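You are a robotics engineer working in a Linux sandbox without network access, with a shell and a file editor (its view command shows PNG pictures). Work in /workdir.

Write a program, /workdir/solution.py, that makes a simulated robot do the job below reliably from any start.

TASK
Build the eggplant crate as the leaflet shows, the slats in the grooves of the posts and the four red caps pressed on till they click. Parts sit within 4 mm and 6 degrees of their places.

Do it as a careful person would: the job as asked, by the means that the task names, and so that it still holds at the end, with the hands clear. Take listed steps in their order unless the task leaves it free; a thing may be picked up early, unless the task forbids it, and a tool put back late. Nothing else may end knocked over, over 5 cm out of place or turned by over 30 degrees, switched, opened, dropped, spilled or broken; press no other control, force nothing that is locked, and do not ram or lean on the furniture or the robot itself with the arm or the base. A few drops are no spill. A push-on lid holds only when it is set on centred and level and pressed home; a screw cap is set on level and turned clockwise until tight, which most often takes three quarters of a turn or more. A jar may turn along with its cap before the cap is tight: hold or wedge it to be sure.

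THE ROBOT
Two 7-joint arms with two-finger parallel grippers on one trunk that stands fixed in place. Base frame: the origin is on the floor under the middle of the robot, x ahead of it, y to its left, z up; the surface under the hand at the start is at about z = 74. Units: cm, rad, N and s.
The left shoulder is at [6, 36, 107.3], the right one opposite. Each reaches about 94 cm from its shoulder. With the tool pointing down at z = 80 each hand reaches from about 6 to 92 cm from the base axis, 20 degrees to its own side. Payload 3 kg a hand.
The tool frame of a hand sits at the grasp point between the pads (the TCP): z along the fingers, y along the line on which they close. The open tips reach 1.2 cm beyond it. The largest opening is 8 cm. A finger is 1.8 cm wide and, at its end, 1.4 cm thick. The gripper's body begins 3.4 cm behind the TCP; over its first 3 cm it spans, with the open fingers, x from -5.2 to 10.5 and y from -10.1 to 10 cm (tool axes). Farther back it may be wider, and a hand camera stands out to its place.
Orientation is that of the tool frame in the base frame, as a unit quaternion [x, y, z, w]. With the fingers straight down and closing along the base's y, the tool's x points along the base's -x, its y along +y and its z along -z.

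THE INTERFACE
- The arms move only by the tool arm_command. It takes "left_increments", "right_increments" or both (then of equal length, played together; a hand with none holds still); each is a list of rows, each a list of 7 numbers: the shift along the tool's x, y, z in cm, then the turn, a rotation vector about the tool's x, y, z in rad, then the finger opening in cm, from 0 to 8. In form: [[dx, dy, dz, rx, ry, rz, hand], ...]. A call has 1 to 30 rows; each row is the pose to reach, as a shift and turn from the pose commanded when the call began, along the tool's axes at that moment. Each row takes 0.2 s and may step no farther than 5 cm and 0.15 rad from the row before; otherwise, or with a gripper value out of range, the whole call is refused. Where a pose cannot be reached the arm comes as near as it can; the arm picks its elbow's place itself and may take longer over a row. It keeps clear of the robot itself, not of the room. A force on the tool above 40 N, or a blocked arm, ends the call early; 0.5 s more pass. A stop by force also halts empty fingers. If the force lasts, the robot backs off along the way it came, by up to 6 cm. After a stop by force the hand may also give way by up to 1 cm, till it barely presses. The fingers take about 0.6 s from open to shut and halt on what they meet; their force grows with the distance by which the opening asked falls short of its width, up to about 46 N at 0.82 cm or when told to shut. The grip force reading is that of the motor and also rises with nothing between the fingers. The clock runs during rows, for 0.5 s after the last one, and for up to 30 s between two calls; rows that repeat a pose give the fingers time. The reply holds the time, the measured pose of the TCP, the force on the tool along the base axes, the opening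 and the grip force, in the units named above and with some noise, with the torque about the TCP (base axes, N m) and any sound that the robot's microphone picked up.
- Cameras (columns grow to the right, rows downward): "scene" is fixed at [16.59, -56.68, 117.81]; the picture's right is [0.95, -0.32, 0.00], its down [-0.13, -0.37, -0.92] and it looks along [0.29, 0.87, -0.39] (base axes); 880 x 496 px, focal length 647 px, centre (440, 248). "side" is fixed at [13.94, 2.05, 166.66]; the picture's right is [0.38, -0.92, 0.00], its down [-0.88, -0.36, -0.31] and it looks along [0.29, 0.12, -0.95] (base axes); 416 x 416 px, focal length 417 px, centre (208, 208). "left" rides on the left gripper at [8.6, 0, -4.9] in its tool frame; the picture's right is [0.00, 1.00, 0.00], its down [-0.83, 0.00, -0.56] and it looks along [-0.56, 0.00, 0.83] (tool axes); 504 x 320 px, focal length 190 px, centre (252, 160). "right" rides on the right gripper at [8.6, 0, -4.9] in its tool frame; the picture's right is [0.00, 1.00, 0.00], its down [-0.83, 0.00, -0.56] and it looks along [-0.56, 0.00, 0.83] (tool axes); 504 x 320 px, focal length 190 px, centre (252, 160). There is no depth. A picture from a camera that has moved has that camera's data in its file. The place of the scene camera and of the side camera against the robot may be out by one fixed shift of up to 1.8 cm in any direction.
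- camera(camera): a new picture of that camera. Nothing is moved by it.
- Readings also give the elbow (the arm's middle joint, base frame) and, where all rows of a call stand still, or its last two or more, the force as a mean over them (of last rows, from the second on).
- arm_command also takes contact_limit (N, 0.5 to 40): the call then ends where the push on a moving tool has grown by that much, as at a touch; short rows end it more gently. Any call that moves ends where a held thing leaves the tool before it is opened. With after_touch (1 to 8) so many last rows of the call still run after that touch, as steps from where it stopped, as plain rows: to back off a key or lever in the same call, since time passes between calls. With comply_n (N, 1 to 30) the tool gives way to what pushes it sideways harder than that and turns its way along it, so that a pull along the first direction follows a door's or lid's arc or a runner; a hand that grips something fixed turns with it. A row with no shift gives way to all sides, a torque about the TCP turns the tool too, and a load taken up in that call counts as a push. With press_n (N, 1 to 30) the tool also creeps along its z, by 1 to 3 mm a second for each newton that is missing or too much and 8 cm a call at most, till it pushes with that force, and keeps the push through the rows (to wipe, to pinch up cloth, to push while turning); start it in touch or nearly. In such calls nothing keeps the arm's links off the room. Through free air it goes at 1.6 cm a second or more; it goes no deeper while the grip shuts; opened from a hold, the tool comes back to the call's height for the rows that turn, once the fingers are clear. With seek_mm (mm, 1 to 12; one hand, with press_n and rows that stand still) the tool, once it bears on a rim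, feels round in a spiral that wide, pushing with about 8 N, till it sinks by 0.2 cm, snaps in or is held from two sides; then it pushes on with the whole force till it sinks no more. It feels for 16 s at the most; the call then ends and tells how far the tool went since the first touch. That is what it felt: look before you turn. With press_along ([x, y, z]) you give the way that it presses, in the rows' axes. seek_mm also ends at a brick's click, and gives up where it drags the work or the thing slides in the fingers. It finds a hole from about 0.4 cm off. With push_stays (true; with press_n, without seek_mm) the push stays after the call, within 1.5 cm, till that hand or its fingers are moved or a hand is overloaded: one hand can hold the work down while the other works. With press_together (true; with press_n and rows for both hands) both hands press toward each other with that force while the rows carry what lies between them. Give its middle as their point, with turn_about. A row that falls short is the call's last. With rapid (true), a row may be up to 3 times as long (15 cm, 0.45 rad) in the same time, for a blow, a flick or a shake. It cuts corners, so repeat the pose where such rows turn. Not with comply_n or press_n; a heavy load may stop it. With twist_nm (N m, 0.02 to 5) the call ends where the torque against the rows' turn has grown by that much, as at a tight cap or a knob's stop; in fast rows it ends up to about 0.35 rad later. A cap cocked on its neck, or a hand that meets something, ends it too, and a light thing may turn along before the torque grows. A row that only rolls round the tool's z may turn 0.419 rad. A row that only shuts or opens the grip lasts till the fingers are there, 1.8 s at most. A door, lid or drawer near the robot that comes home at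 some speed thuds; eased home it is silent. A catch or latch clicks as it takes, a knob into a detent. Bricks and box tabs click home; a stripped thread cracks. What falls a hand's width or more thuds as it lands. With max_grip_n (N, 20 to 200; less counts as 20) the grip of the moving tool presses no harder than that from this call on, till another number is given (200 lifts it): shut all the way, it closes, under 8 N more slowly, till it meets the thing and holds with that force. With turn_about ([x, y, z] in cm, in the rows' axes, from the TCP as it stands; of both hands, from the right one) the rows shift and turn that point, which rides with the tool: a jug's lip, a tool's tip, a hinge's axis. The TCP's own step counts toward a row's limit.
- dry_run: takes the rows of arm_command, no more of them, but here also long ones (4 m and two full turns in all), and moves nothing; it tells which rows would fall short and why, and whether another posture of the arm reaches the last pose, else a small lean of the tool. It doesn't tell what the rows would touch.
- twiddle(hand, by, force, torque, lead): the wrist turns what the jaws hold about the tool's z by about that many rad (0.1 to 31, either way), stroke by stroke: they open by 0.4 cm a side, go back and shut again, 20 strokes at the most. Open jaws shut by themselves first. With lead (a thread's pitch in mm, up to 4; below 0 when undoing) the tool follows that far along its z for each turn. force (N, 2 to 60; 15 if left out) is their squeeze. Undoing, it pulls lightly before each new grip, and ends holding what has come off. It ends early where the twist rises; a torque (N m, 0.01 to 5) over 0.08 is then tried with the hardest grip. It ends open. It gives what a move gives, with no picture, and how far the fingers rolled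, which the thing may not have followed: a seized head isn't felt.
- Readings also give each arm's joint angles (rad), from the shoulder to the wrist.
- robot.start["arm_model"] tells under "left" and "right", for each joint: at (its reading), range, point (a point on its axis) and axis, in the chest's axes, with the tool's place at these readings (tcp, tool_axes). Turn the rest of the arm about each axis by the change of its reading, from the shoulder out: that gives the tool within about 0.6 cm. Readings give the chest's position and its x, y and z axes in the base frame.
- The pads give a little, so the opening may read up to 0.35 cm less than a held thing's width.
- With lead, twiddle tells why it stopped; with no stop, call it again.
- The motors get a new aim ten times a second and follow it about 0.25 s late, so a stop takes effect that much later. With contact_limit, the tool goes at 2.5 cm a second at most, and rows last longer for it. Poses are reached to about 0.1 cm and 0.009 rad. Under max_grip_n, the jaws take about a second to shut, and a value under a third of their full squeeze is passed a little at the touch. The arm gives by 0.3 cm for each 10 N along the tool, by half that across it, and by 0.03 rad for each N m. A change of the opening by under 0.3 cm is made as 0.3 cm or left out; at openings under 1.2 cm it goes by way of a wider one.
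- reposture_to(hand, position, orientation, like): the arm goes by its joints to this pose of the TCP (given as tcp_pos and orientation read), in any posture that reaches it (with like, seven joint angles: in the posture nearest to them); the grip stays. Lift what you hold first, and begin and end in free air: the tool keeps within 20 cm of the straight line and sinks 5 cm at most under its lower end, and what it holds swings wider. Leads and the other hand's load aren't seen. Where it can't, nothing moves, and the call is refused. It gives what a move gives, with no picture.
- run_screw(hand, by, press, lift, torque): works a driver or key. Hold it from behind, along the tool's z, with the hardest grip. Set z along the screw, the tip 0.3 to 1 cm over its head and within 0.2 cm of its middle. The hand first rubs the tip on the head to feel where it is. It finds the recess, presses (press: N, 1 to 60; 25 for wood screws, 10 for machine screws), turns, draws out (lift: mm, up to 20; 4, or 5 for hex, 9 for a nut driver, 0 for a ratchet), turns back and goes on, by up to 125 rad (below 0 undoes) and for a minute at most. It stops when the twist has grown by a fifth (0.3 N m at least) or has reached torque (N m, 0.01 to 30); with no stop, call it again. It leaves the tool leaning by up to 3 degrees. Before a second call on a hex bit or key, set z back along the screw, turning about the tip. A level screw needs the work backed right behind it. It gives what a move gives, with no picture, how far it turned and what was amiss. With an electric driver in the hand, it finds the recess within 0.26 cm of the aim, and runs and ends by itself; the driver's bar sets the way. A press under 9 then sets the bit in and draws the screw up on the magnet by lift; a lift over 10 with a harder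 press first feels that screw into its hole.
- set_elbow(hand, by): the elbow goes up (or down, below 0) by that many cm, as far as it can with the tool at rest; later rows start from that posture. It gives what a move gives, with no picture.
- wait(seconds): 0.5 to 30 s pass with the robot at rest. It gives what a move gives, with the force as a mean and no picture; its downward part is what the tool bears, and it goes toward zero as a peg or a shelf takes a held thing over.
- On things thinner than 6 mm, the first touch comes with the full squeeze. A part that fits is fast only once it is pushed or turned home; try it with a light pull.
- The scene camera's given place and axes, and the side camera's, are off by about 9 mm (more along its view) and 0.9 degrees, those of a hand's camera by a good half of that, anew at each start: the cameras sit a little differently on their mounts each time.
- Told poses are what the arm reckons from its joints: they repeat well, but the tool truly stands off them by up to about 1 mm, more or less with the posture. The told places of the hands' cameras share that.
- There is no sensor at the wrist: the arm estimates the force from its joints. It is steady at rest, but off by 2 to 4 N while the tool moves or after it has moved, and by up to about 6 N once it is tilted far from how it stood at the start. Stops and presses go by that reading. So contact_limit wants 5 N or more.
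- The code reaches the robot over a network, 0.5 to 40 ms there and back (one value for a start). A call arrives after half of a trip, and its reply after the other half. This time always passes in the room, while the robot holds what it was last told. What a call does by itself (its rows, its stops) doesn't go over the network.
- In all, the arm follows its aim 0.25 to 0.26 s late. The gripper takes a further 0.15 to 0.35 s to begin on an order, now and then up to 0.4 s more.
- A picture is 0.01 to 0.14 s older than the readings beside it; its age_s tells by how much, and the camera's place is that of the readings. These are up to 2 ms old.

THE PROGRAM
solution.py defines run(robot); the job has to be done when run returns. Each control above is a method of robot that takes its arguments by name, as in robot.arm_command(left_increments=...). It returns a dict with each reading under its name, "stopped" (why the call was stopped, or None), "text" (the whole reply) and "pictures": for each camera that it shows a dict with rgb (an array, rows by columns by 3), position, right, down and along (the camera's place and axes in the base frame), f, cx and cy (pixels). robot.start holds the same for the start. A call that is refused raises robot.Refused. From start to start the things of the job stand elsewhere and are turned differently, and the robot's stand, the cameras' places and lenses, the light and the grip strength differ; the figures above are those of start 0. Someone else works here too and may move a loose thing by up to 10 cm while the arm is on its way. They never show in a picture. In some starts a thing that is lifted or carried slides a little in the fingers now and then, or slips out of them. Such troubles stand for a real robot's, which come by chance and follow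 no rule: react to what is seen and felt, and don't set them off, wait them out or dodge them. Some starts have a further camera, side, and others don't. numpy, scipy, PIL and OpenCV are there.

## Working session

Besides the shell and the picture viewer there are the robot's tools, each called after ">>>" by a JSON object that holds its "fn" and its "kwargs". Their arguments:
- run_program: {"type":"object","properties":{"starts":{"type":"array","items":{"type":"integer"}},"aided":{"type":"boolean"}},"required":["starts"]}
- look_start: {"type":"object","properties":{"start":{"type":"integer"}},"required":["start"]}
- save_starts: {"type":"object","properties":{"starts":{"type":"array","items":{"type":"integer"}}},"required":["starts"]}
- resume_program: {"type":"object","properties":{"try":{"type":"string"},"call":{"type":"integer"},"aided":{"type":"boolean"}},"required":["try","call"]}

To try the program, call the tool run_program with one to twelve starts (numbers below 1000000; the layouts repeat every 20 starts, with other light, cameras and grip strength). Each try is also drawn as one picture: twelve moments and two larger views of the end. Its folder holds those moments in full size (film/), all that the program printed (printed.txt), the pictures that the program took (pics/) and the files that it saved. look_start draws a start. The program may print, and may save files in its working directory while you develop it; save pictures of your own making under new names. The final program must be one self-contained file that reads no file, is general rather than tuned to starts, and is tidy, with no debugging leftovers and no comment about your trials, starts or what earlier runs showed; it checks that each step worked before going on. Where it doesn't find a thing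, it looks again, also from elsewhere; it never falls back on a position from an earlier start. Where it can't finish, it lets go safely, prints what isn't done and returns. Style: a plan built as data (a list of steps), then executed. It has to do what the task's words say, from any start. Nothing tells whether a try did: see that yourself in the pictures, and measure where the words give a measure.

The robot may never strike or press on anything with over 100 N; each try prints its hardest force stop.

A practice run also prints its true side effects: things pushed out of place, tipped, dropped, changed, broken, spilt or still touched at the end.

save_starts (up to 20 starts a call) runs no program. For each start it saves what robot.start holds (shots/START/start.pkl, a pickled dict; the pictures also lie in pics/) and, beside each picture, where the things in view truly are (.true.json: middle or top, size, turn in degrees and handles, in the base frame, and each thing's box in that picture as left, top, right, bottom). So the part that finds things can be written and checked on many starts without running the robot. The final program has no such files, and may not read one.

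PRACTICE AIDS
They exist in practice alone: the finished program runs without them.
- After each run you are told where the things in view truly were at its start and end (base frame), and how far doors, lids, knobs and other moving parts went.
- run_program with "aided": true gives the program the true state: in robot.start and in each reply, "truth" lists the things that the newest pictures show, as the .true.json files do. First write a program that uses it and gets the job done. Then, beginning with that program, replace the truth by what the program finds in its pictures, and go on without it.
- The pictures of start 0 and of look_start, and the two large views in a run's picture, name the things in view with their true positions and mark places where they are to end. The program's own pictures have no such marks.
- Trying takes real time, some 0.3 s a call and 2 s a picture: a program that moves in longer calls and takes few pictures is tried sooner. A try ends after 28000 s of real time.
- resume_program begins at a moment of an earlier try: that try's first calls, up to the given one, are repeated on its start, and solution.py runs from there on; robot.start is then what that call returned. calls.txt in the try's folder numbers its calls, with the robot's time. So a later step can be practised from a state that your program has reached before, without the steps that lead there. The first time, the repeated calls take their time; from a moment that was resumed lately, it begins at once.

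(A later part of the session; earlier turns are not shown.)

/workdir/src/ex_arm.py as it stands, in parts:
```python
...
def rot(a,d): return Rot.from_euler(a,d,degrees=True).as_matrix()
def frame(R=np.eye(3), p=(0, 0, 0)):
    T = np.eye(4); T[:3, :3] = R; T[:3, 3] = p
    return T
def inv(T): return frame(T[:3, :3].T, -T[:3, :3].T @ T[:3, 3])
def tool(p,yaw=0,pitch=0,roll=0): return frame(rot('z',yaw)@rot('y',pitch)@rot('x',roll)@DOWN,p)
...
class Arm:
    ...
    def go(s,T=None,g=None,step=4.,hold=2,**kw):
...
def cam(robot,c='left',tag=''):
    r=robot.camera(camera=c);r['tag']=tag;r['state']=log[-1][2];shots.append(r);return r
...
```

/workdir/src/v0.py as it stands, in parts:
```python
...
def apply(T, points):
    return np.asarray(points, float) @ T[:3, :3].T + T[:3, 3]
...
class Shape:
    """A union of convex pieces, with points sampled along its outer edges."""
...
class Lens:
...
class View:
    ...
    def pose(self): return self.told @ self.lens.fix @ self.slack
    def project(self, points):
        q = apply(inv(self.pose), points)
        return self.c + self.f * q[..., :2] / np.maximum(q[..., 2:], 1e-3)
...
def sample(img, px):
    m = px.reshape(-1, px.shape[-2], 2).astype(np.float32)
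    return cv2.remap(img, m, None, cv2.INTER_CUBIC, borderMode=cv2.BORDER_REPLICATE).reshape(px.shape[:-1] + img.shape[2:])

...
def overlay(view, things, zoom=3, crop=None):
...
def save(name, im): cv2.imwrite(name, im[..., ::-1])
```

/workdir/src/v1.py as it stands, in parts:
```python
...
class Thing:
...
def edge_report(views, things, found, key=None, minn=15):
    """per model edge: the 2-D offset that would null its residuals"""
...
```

>>> {"fn": "run_program", "kwargs": {"starts": [3], "aided": true}}

```text
start 3: the program ran to its end; ended at 70 s after 53 calls; force stops 0; side effects: none; picture: runs/007_start3/film.png
truly, at the start (base frame, cm): crate floor middle [58.2, 21.5, 75.6], turned -87.0 degrees; corner post middle [42.0, 29.8, 80.1], turned -79.0 degrees; corner post middle [43.0, 24.5, 80.1], turned 11.0 degrees; corner post middle [44.0, 19.2, 80.1], turned -79.0 degrees; corner post middle [44.9, 13.9, 80.1], turned -169.0 degrees; long slat middle [49.4, 50.7, 77.0], turned 23.0 degrees; short slat middle [49.4, 4.4, 77.0], turned 9.0 degrees; long slat middle [50.7, 47.6, 77.0], turned 23.0 degrees; short slat middle [50.0, 1.1, 77.0], turned 9.0 degrees; long slat middle [52.1, 44.5, 77.0], turned 23.0 degrees; short slat middle [50.5, -2.3, 77.0], turned 9.0 degrees; long slat middle [53.4, 41.4, 77.0], turned 23.0 degrees; short slat middle [51.1, -5.7, 77.0], turned 9.0 degrees; divider middle [51.6, -9.0, 78.9], turned 9.0 degrees; corner cap middle [36.3, 39.9, 74.8], turned 145.0 degrees; corner cap middle [39.1, -2.5, 74.8], turned -55.0 degrees
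truly, at the end (base frame, cm): crate floor middle [58.2, 21.5, 75.6], turned -87.0 degrees; corner post middle [42.0, 29.8, 80.1], turned -79.0 degrees; corner post middle [43.0, 24.5, 80.1], turned 11.0 degrees; corner post middle [44.0, 19.2, 80.1], turned -79.0 degrees; corner post middle [44.9, 13.9, 80.1], turned -169.0 degrees; long slat middle [49.4, 50.7, 77.0], turned 23.0 degrees; short slat middle [49.4, 4.4, 77.0], turned 9.0 degrees; long slat middle [50.7, 47.6, 77.0], turned 23.0 degrees; short slat middle [50.0, 1.1, 77.0], turned 9.0 degrees; long slat middle [52.1, 44.5, 77.0], turned 23.0 degrees; short slat middle [50.5, -2.3, 77.0], turned 9.0 degrees; long slat middle [53.4, 41.4, 77.0], turned 23.0 degrees; short slat middle [51.1, -5.7, 77.0], turned 9.0 degrees; divider middle [51.6, -9.0, 78.9], turned 9.0 degrees; corner cap middle [36.3, 39.9, 74.8], turned 145.0 degrees; corner cap middle [39.1, -2.5, 74.8], turned -55.0 degrees
[([36.3, 39.9, 74.8], 145.0), ([39.1, -2.5, 74.8], -55.0)]
[4.5, 35.61, 139.9] [0.361, -0.293, 0.108, 2.473, 0.038, 0.956, -1.129]
```

```bash
cd /workdir; cat > t7.py <<'E'
import sys;sys.path.insert(0,'src')
from v1 import *
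import pickle
shots,log,start=pickle.load(open('runs/007_start3/shots.pkl','rb'))
lens=Lens();lens.fix=pickle.load(open('fix3.pkl','rb'))
def tcp(st,side): return frame(Rot.from_quat(st[side+'_orientation']).as_matrix(),st[side+'_tcp_pos'])
H=[s for s in shots if s['tag']=='hand']
if __name__=='__main__':
  for s in H[:6]:
    st=s['state'];print(st['left_tcp_pos'],st['left_orientation'],s['pictures']['left']['position'],s['pictures']['left']['along'])
  ims=[]
  for k in (0,2,3,4,5,6,7,9,12):
    s=H[k];v=View(s['pictures']['left'],lens);T=tcp(s['state'],'right')
    ims.append(cv2.resize(v.rgb[:,100:404],None,fx=1.6,fy=1.6,interpolation=cv2.INTER_CUBIC).clip(0,255).astype(np.uint8))
  save('v/a.png',np.vstack([np.hstack(ims[k:k+3]) for k in (0,3,6)]))
E
python t7.py
```

```text
[42.97, 14.03, 104.01] [0.664, 0.665, -0.24, 0.242] [ 43.02  23.72 102.24] [ 0.001  -0.9621 -0.2728]
[42.96, 13.98, 104.01] [0.665, 0.665, -0.24, 0.242] [ 43.01  23.67 102.24] [ 4.000e-04 -9.621e-01 -2.729e-01]
[42.97, 13.98, 104.01] [0.665, 0.665, -0.24, 0.242] [ 43.02  23.68 102.24] [ 5.000e-04 -9.621e-01 -2.728e-01]
[42.97, 13.98, 104.01] [0.665, 0.665, -0.24, 0.242] [ 43.01  23.67 102.25] [ 4.000e-04 -9.621e-01 -2.728e-01]
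[42.97, 13.99, 104.01] [0.665, 0.665, -0.24, 0.242] [ 43.02  23.68 102.24] [ 5.000e-04 -9.621e-01 -2.728e-01]
[42.97, 13.98, 104.01] [0.665, 0.665, -0.24, 0.242] [ 43.02  23.68 102.24] [ 4.000e-04 -9.621e-01 -2.728e-01]
```

View /workdir/v/a.png

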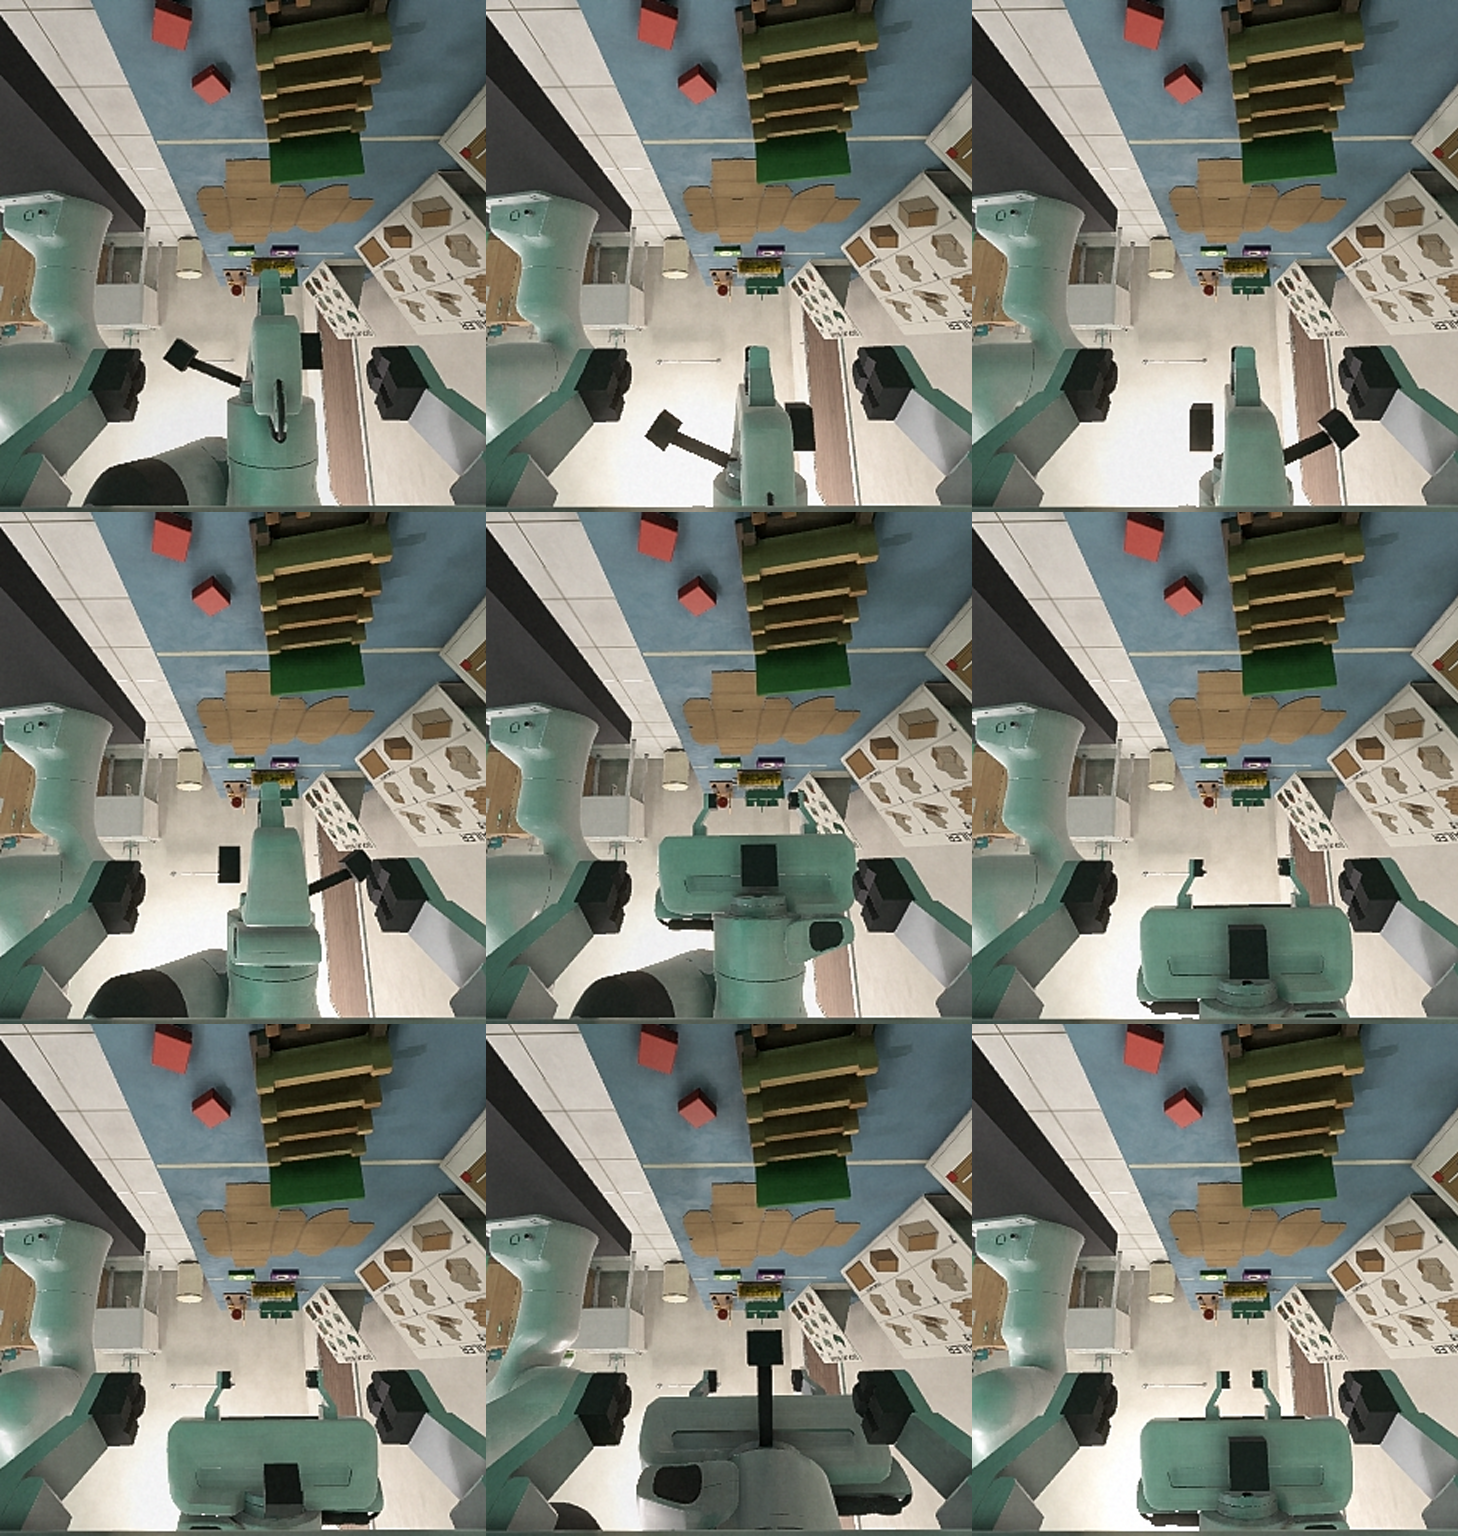

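```bash
cd /workdir; cat > t8.py <<'E'
from t7 import *
def rect(v,T,z,ext,res,ax=(0,1,2)):
    g=np.stack(np.meshgrid(np.arange(ext[0],ext[1],1/res),np.arange(ext[3],ext[2],-1/res)),-1)
    P=np.zeros(g.shape[:2]+(3,));P[...,ax[0]]=g[...,0];P[...,ax[1]]=g[...,1];P[...,ax[2]]=z
    im=np.ascontiguousarray((sample(v.rgb,v.project(apply(T,P)))*1.2).clip(0,255).astype(np.uint8))
    for x in np.arange(np.ceil(ext[0]),ext[1]):
        for y in np.arange(np.ceil(ext[2]),ext[3]):
            cv2.circle(im,(int((x-ext[0])*res),int((ext[3]-y)*res)),2,(255,0,0) if x%5==0 or y%5==0 else (255,255,0),-1)
    return im
if __name__=='__main__':
    def g(k): return View(H[k]['pictures']['left'],lens),tcp(H[k]['state'],'right')
    a=[rect(*g(k),y,(-7,12,-15,2),30,(0,2,1)) for k,y in ((2,0),(3,0),(2,10))]
    b=[rect(*g(k),x,(-12,12,-15,2),30,(1,2,0)) for k,x in ((6,-1),(5,-1))]
    b=np.hstack(b);a=np.hstack(a);b=np.pad(b,((0,0),(0,a.shape[1]-b.shape[1]),(0,0)))
    save('v/a.png',np.vstack([a,b]))
    for k in (2,3,6,5): v,T=g(k);print(apply(inv(T),v.pose[:3,3]).round(1))
E
python t8.py
```

```text
[ 2.3 33.6  1.4]
[ -2.1 -33.5   1.2]
[-33.5   2.2   1.4]
[-33.5   2.2  -5.6]
```

View /workdir/v/a.png

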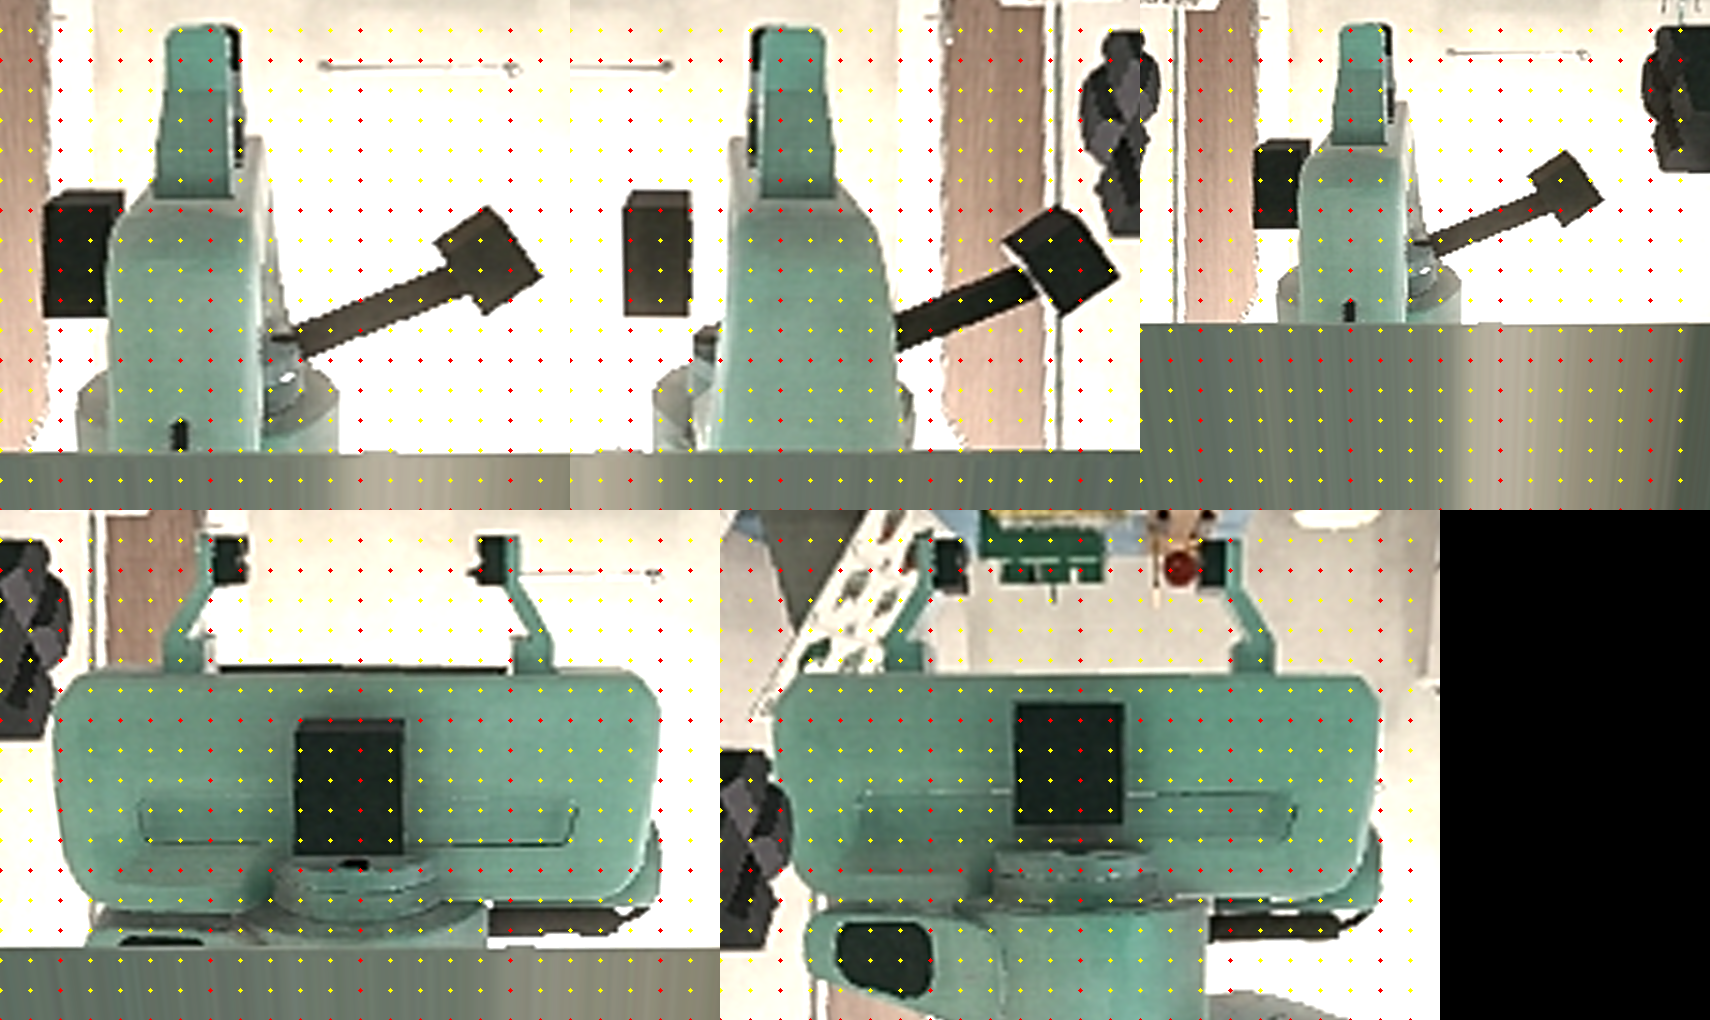

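```bash
cd /workdir; cat > t9.py <<'E'
from t7 import *
S=[s for s in shots if s['tag'] in('leaflet','survey')]
V=[View(s['pictures']['left'],lens) for s in S]
def leaf(W,Hh): return Shape([box(0,0.15,-W/2,W/2,0,Hh)],0.5)
T0=frame(rot('z',4.1)@rot('y',30),(69.5,7.25,74))
if __name__=='__main__':
    th=Thing(leaf(41.8,29),T0,(2,2,0.3,0.003,0.2,0.1))
    f=fit(V,[th],reaches=(10,10,8,6,4,3,2),verbose=False)
    print(th.T[:3,3],Rot.from_matrix(th.T[:3,:3]).as_euler('ZYX',degrees=True))
    edge_report(V,[th],fit(V,[th],reaches=(6,)),minn=5)
    ims=[overlay(v,[(th.shape,th.T)],1.5) for v in V[1:]]
    save('v/a.png',np.vstack([np.hstack(ims[:2]),np.hstack(ims[2:])]))
E
python t9.py
```

```text
[69.39711512  7.18791428 74.57190284] [ 3.96382594 29.93500016 -0.23120054]
z len 29.0 x=0.00+0.018? y=-20.90-0.023? (14.5) n 190
y len 41.8 x=0.00+0.081? (0.0) z=0.00-0.028? n 261
z len 29.0 x=0.00+0.024? y=20.90+0.022 (14.5) n 198
y len 41.8 x=0.00+0.039? (0.0) z=29.00-0.009? n 235
z len 29.0 x=0.15-0.004? y=20.90-0.012? (14.5) n 44
```

View /workdir/v/a.png

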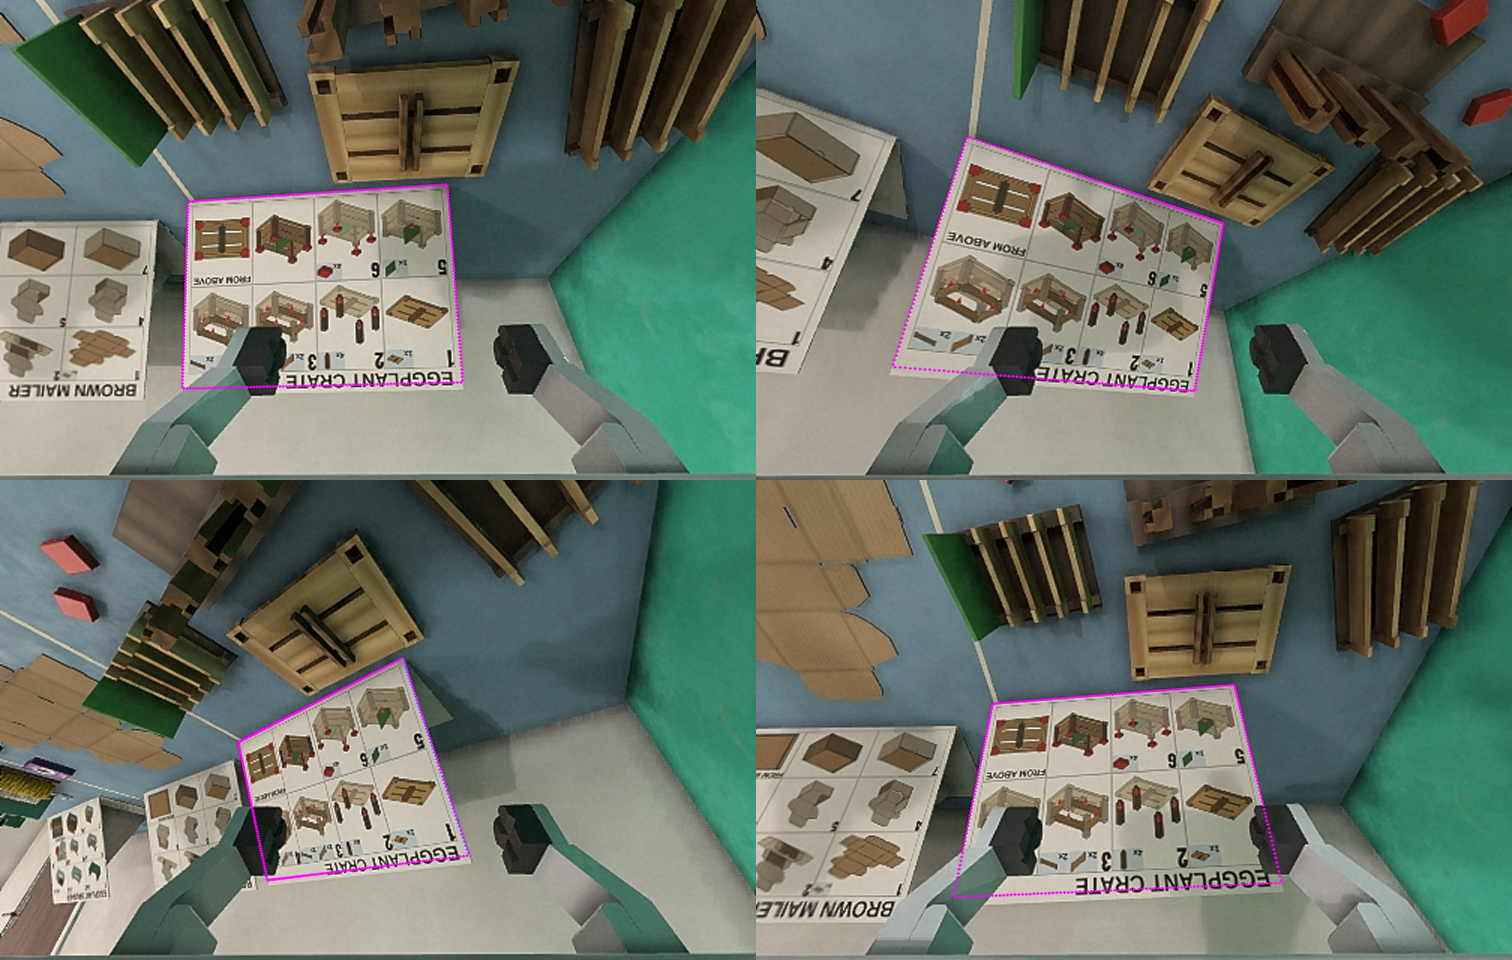

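```bash
cd /workdir; cat src/ex_arm.py > solution.py; cat >> solution.py <<'E'
def posture(T,sign=1):
    z=T[:3,2];hub=T[:3,3]-20.7*z-np.array([6,36*sign,107.3]);f=hub
    for _ in range(4):
        u=f-(f@z)*z;u/=np.linalg.norm(u);w=hub-8.8*u;d=np.linalg.norm(w);w/=d
        up=np.array([0,0,1.])-w[2]*w;up/=np.linalg.norm(up)
        a=np.arccos(np.clip((d*d+39.28**2-32.66**2)/(2*d*39.28),-1,1))+0.21
        f=w*np.cos(a)-up*np.sin(a)
    return round(d,1),round(np.arccos(f@z),2),round(np.arctan2(-u@T[:3,1],-u@T[:3,0]),2)
def run(robot):
  try:
    L=Arm(robot,'left');R=Arm(robot,'right')
    R.go(tool([42,-40,108]))
    L.go(tool([50,18,110],0,20));r=cam(robot,tag='survey')
    caps=[t for t in r['truth'] if t['name']=='corner cap'];print([(c['centre'],c['yaw']) for c in caps])
    def g(p,*a):
        T=tool(p,*a);l=L.go(T);print(p,a,posture(T),np.round(l['left_joint angles'],2),np.round(l['left_elbow']))
    for p,*a in [([38,35,98],0,20),([32,36,90],0,20),([29.7,35,82],0,20),([29.7,35,78],0,10),([29.7,35,78],0,0),([29.7,35,78],-45,0),([29.7,35,78],-90,0),([29.7,35,78],-90,25),([29.7,35,98],-90,0),([45,25,100],-90,0),
        ([45,25,100],-180,0),([45,25,100],-180,25),([45,25,100],-180,-25),([45,25,100],-90,-25),([45,25,100],-90,30),([45,42,100],0,0),([45,42,100],80,20),([45,42,100],80,-20),([55,10,104],0,0),([68,-10,106],0,0),([72,-14,106],0,-15),([55,10,104],0,0)]:
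        g(p,*a)
    c=[c for c in caps if c['centre'][1]>30][0];y=(c['yaw']+45)%90-45
    p=np.array(c['centre']);L.go(tool([p[0],p[1],98],y,20),g=5);L.go(tool([p[0],p[1],82],y,20));cam(robot,tag='cap')
    L.go(tool([p[0],p[1],75.8],y,20),step=1.5);cam(robot,tag='cap');print(L.go(g=0,hold=5)['left_grip_width']);L.go(tool([p[0],p[1],98],y,20));cam(robot,tag='cap')
    L.go(tool([45,14,104],-90,0));L.go(tool([45,12,108],-90,-50))
    for p in ([45,-6,104],[42,-4,106],[48,-4,102]):
        R.go(tool([p[0],-20,p[2]],90,-45));R.go(tool(p,90,-60));cam(robot,'right',tag='under')
    R.go(tool([42,-30,108],90,0))
    g([45,14,104],-90,0);g([50,25,104],0,0)
  finally:
    pickle.dump((shots,log,robot.start),open('shots.pkl','wb'))
E
```

```text
(no output)
```

>>> {"fn": "run_program", "kwargs": {"starts": [0], "aided": true}}

```text
start 0: the program crashed; ended at 38 s after 18 calls; force stops 0; side effects: cr post3 is still touched; picture: runs/008_start0/film.png
truly, at the start (base frame, cm): crate floor middle [54.3, 16.8, 75.6], turned -86.0 degrees; corner post middle [36.4, 22.7, 80.1], turned -92.0 degrees; corner post middle [36.2, 17.3, 80.1], turned -2.0 degrees; corner post middle [36.1, 11.9, 80.1], turned -92.0 degrees; corner post middle [35.9, 6.5, 80.1], turned 178.0 degrees; long slat middle [45.6, 43.6, 77.0], turned -13.0 degrees; short slat middle [39.7, -1.2, 77.0], turned -5.0 degrees; long slat middle [44.8, 40.3, 77.0], turned -13.0 degrees; short slat middle [39.4, -4.6, 77.0], turned -5.0 degrees; long slat middle [44.0, 36.9, 77.0], turned -13.0 degrees; short slat middle [39.1, -7.9, 77.0], turned -5.0 degrees; long slat middle [43.2, 33.6, 77.0], turned -13.0 degrees; short slat middle [38.8, -11.3, 77.0], turned -5.0 degrees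; divider middle [38.5, -14.7, 78.9], turned -5.0 degrees; corner cap middle [29.8, 19.1, 75.2], turned -141.0 degrees; corner cap middle [29.7, 34.9, 74.8], turned -82.0 degrees
truly, at the end (base frame, cm): crate floor middle [54.3, 16.8, 75.6], turned -86.0 degrees; corner post middle [36.3, 19.1, 79.6], turned -92.0 degrees; corner post middle [36.1, 14.6, 80.0], turned -2.0 degrees; corner post middle [36.0, 10.4, 80.2], turned -92.0 degrees; corner post middle [35.9, 6.5, 80.1], turned 178.0 degrees; long slat middle [44.9, 42.7, 77.0], turned -9.0 degrees; short slat middle [39.7, -1.2, 77.0], turned -5.0 degrees; long slat middle [44.4, 39.3, 77.0], turned -9.0 degrees; short slat middle [39.4, -4.6, 77.0], turned -5.0 degrees; long slat middle [43.9, 36.0, 77.0], turned -9.0 degrees; short slat middle [39.1, -7.9, 77.0], turned -5.0 degrees; long slat middle [43.5, 32.2, 77.0], turned -8.0 degrees; short slat middle [38.8, -11.3, 77.0], turned -5.0 degrees; divider middle [38.5, -14.7, 78.9], turned -5.0 degrees; corner cap middle [29.8, 19.1, 75.2], turned -141.0 degrees; corner cap middle [29.7, 34.9, 74.8], turned -82.0 degrees
.8), np.float64(1.04), np.float64(-1.53)) [-0.68 -1.46  1.89  3.03  1.57  1.24 -2.08] [-14.  10. 108.]
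l [ 45.  25. 100. -90.   0.   0.] err [  0.16  -0.19 -19.31] None F [0.13, 2.4, -0.82] g 8.0 t 25.1 elbow [0.9, 3.8, 109.91]
[45, 25, 100] (-90, 0) (np.float64(34.4), np.float64(0.85), np.float64(-1.3)) [-1.17 -1.42  1.82  2.49  1.35  1.15 -1.97] [  1.   4. 110.]
l [  45.   25.  100. -180.    0.    0.] err [  0.16  -0.16 -19.33] None F [0.11, 1.55, -0.83] g 8.0 t 28.4 elbow [2.4, 4.3, 114.3]
[45, 25, 100] (-180, 0) (np.float64(34.4), np.float64(0.85), np.float64(-2.87)) [-1.21 -1.28  1.85  2.5   1.25  1.02 -3.51] [  2.   4. 114.]
l [  45.   25.  100. -180.   25.    0.] err [  0.18  -0.12 -19.33] None F [1.22, 2.75, -2.86] g 8.0 t 30.1 elbow [-6.7, 6.0, 105.6]
[45, 25, 100] (-180, 25) (np.float64(26.1), np.float64(0.31), np.float64(-2.47)) [-0.94 -1.52  1.98  2.65  1.8   0.8  -3.63] [ -7.   6. 106.]
l [  45.   25.  100. -180.  -25.    0.] err [  0.16  -0.15 -19.33] None F [1.41, -0.02, -0.61] g 8.0 t 32.4 elbow [10.78, 4.31, 113.79]
[45, 25, 100] (-180, -25) (np.float64(43.7), np.float64(1.34), np.float64(-2.96)) [-1.47 -1.3   1.82  2.23  1.01  1.48 -3.46] [ 11.   4. 114.]
l [ 45.  25. 100. -90. -25.  -0.] err [  0.16  -0.17 -19.34] None F [0.61, 0.67, -0.14] g 8.0 t 35.7 elbow [5.39, 4.19, 114.58]
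[45, 25, 100] (-90, -25) (np.float64(33.3), np.float64(0.85), np.float64(-1.84)) [-1.3  -1.29  1.76  2.57  1.65  1.29 -2.28] [  5.   4. 115.]
l [ 45.  25. 100. -90.  30.   0.] err [  0.25  -0.18 -19.13] stopped in row 8 (left hand): the arm was blocked (forearm on something outside); the commanded pose is now the measured one F [0.1, 2.9, -2.4] g 8.0 t 37.7 elbow [-0.2, 3.89, 108.27]
Traceback (most recent call last):
  File "solution.py", line 65, in run
    g(p,*a)
    ~^^^^^^
  File "solution.py", line 62, in g
    T=tool(p,*a);l=L.go(T);print(p,a,posture(T),np.round(l['left_joint angles'],2),np.round(l['left_elbow']))
                   ~~~~^^^
  File "solution.py", line 37, in go
    if l['stopped'] and not kw: raise RuntimeError(l['stopped'])
                                ^^^^^^^^^^^^^^^^^^^^^^^^^^^^^^^^
RuntimeError: stopped in row 8 (left hand): the arm was blocked (forearm on something outside); the commanded pose is now the measured one
```

```bash
cd /workdir; sed 's/np.float64//g' runs/008_start0/printed.txt | head -14 | cut -c1-230; python - <<'E'
import pickle
shots,log,start=pickle.load(open('runs/008_start0/shots.pkl','rb'))
for s,T,l in log[9:12]: print(T[:3,3],l['left_tcp_pos'],l['stopped'],{k:v for k,v in l.items() if not k.startswith(('left','right','chest')) and k not in('text','truth','stopped')});
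print(log[10][2]['text'][:600])
E
```

```text
[([29.8, 19.1, 75.2], -141.0), ([29.7, 34.9, 74.8], -82.0)]
[38, 35, 98] (0, 20) ((33.5), (1.2), (0.02)) [ 0.03 -0.36  0.    2.66  0.01  1.2   0.02] [  3.  36. 140.]
[32, 36, 90] (0, 20) ((25.3), (0.94), (0.0)) [ 0.01 -0.36 -0.01  2.91 -0.01  0.94  0.  ] [  3.  36. 140.]
[29.7, 35, 82] (0, 20) ((22.7), (0.6), (0.02)) [ 0.04 -0.1   0.    2.99  0.02  0.6   0.02] [ 11.  36. 140.]
[29.7, 35, 78] (0, 10) ((20.1), (0.18), (0.0)) [-1.33 -0.72  1.87  2.94  1.43  0.78 -0.87] [  8.  12. 129.]
[29.7, 35, 78] (0, 0) ((33.6), (0.19), (-3.1)) [-1.26 -0.69  1.91  2.99  1.72  0.65 -1.03] [  7.  12. 130.]
[29.7, 35, 78] (-45, 0) ((33.6), (0.19), (2.4)) [-1.22 -0.76  1.9   3.    1.74  0.72 -1.79] [  5.  11. 129.]
[29.7, 35, 78] (-90, 0) ((33.6), (0.19), (1.61)) [-1.19 -0.82  1.89  3.    1.76  0.78 -2.57] [  4.  10. 127.]
[29.7, 35, 78] (-90, 25) ((23.5), (0.45), (-0.14)) [-1.01 -0.96  2.08  2.96  1.44  0.63 -1.99] [ -3.   8. 122.]
l [ 29.7  35.   98.  -90.    0.    0. ] err [  0.17  -0.16 -15.77] None F [0.9, 2.1, -3.1] g 8.0 t 23.1 elbow [-13.72, 10.01, 108.41]
[29.7, 35, 98] (-90, 0) ((18.8), (1.04), (-1.53)) [-0.68 -1.46  1.89  3.03  1.57  1.24 -2.08] [-14.  10. 108.]
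l [ 45.  25. 100. -90.   0.   0.] err [  0.16  -0.19 -19.31] None F [0.13, 2.4, -0.82] g 8.0 t 25.1 elbow [0.9, 3.8, 109.91]
[45, 25, 100] (-90, 0) ((34.4), (0.85), (-1.3)) [-1.17 -1.42  1.82  2.49  1.35  1.15 -1.97] [  1.   4. 110.]
l [  45.   25.  100. -180.    0.    0.] err [  0.16  -0.16 -19.33] None F [0.11, 1.55, -0.83] g 8.0 t 28.4 elbow [2.4, 4.3, 114.3]
[29.7 35.  78. ] [29.74, 35.0, 78.02] None {'clock': 21.2}
[29.7 35.  98. ] [29.87, 34.84, 82.23] None {'clock': 23.1}
[ 45.  25. 100.] [45.16, 24.81, 80.69] None {'clock': 25.1}
clock: 23.1
left_tcp_pos: [29.87, 34.84, 82.23]
left_orientation: [0.697, 0.696, 0.122, -0.123]
left_ft_force: [0.9, 2.1, -3.1]
left_wrist_torque: [0.1, 0.05, 0.17]
left_grip_width: 8.0
left_gripper_force: 0.1
left_joint angles: [-0.681, -1.456, 1.888, 3.032, 1.567, 1.243, -2.075]
left_elbow: [-13.72, 10.01, 108.41]
left hand out of reach, approached as far as the arm can: row 2 (row 2: joint 4 at its end (1 is at the shoulder); short by 3.8 cm and 0.087 rad)
right_tcp_pos: [41.92, -40.02, 108.03]
right_orientation: [0.0, 1.0, 0.0, 0.0]
right_ft_force: [-2.8, -1.1, -1.1]
right_wrist_torque: [0
```

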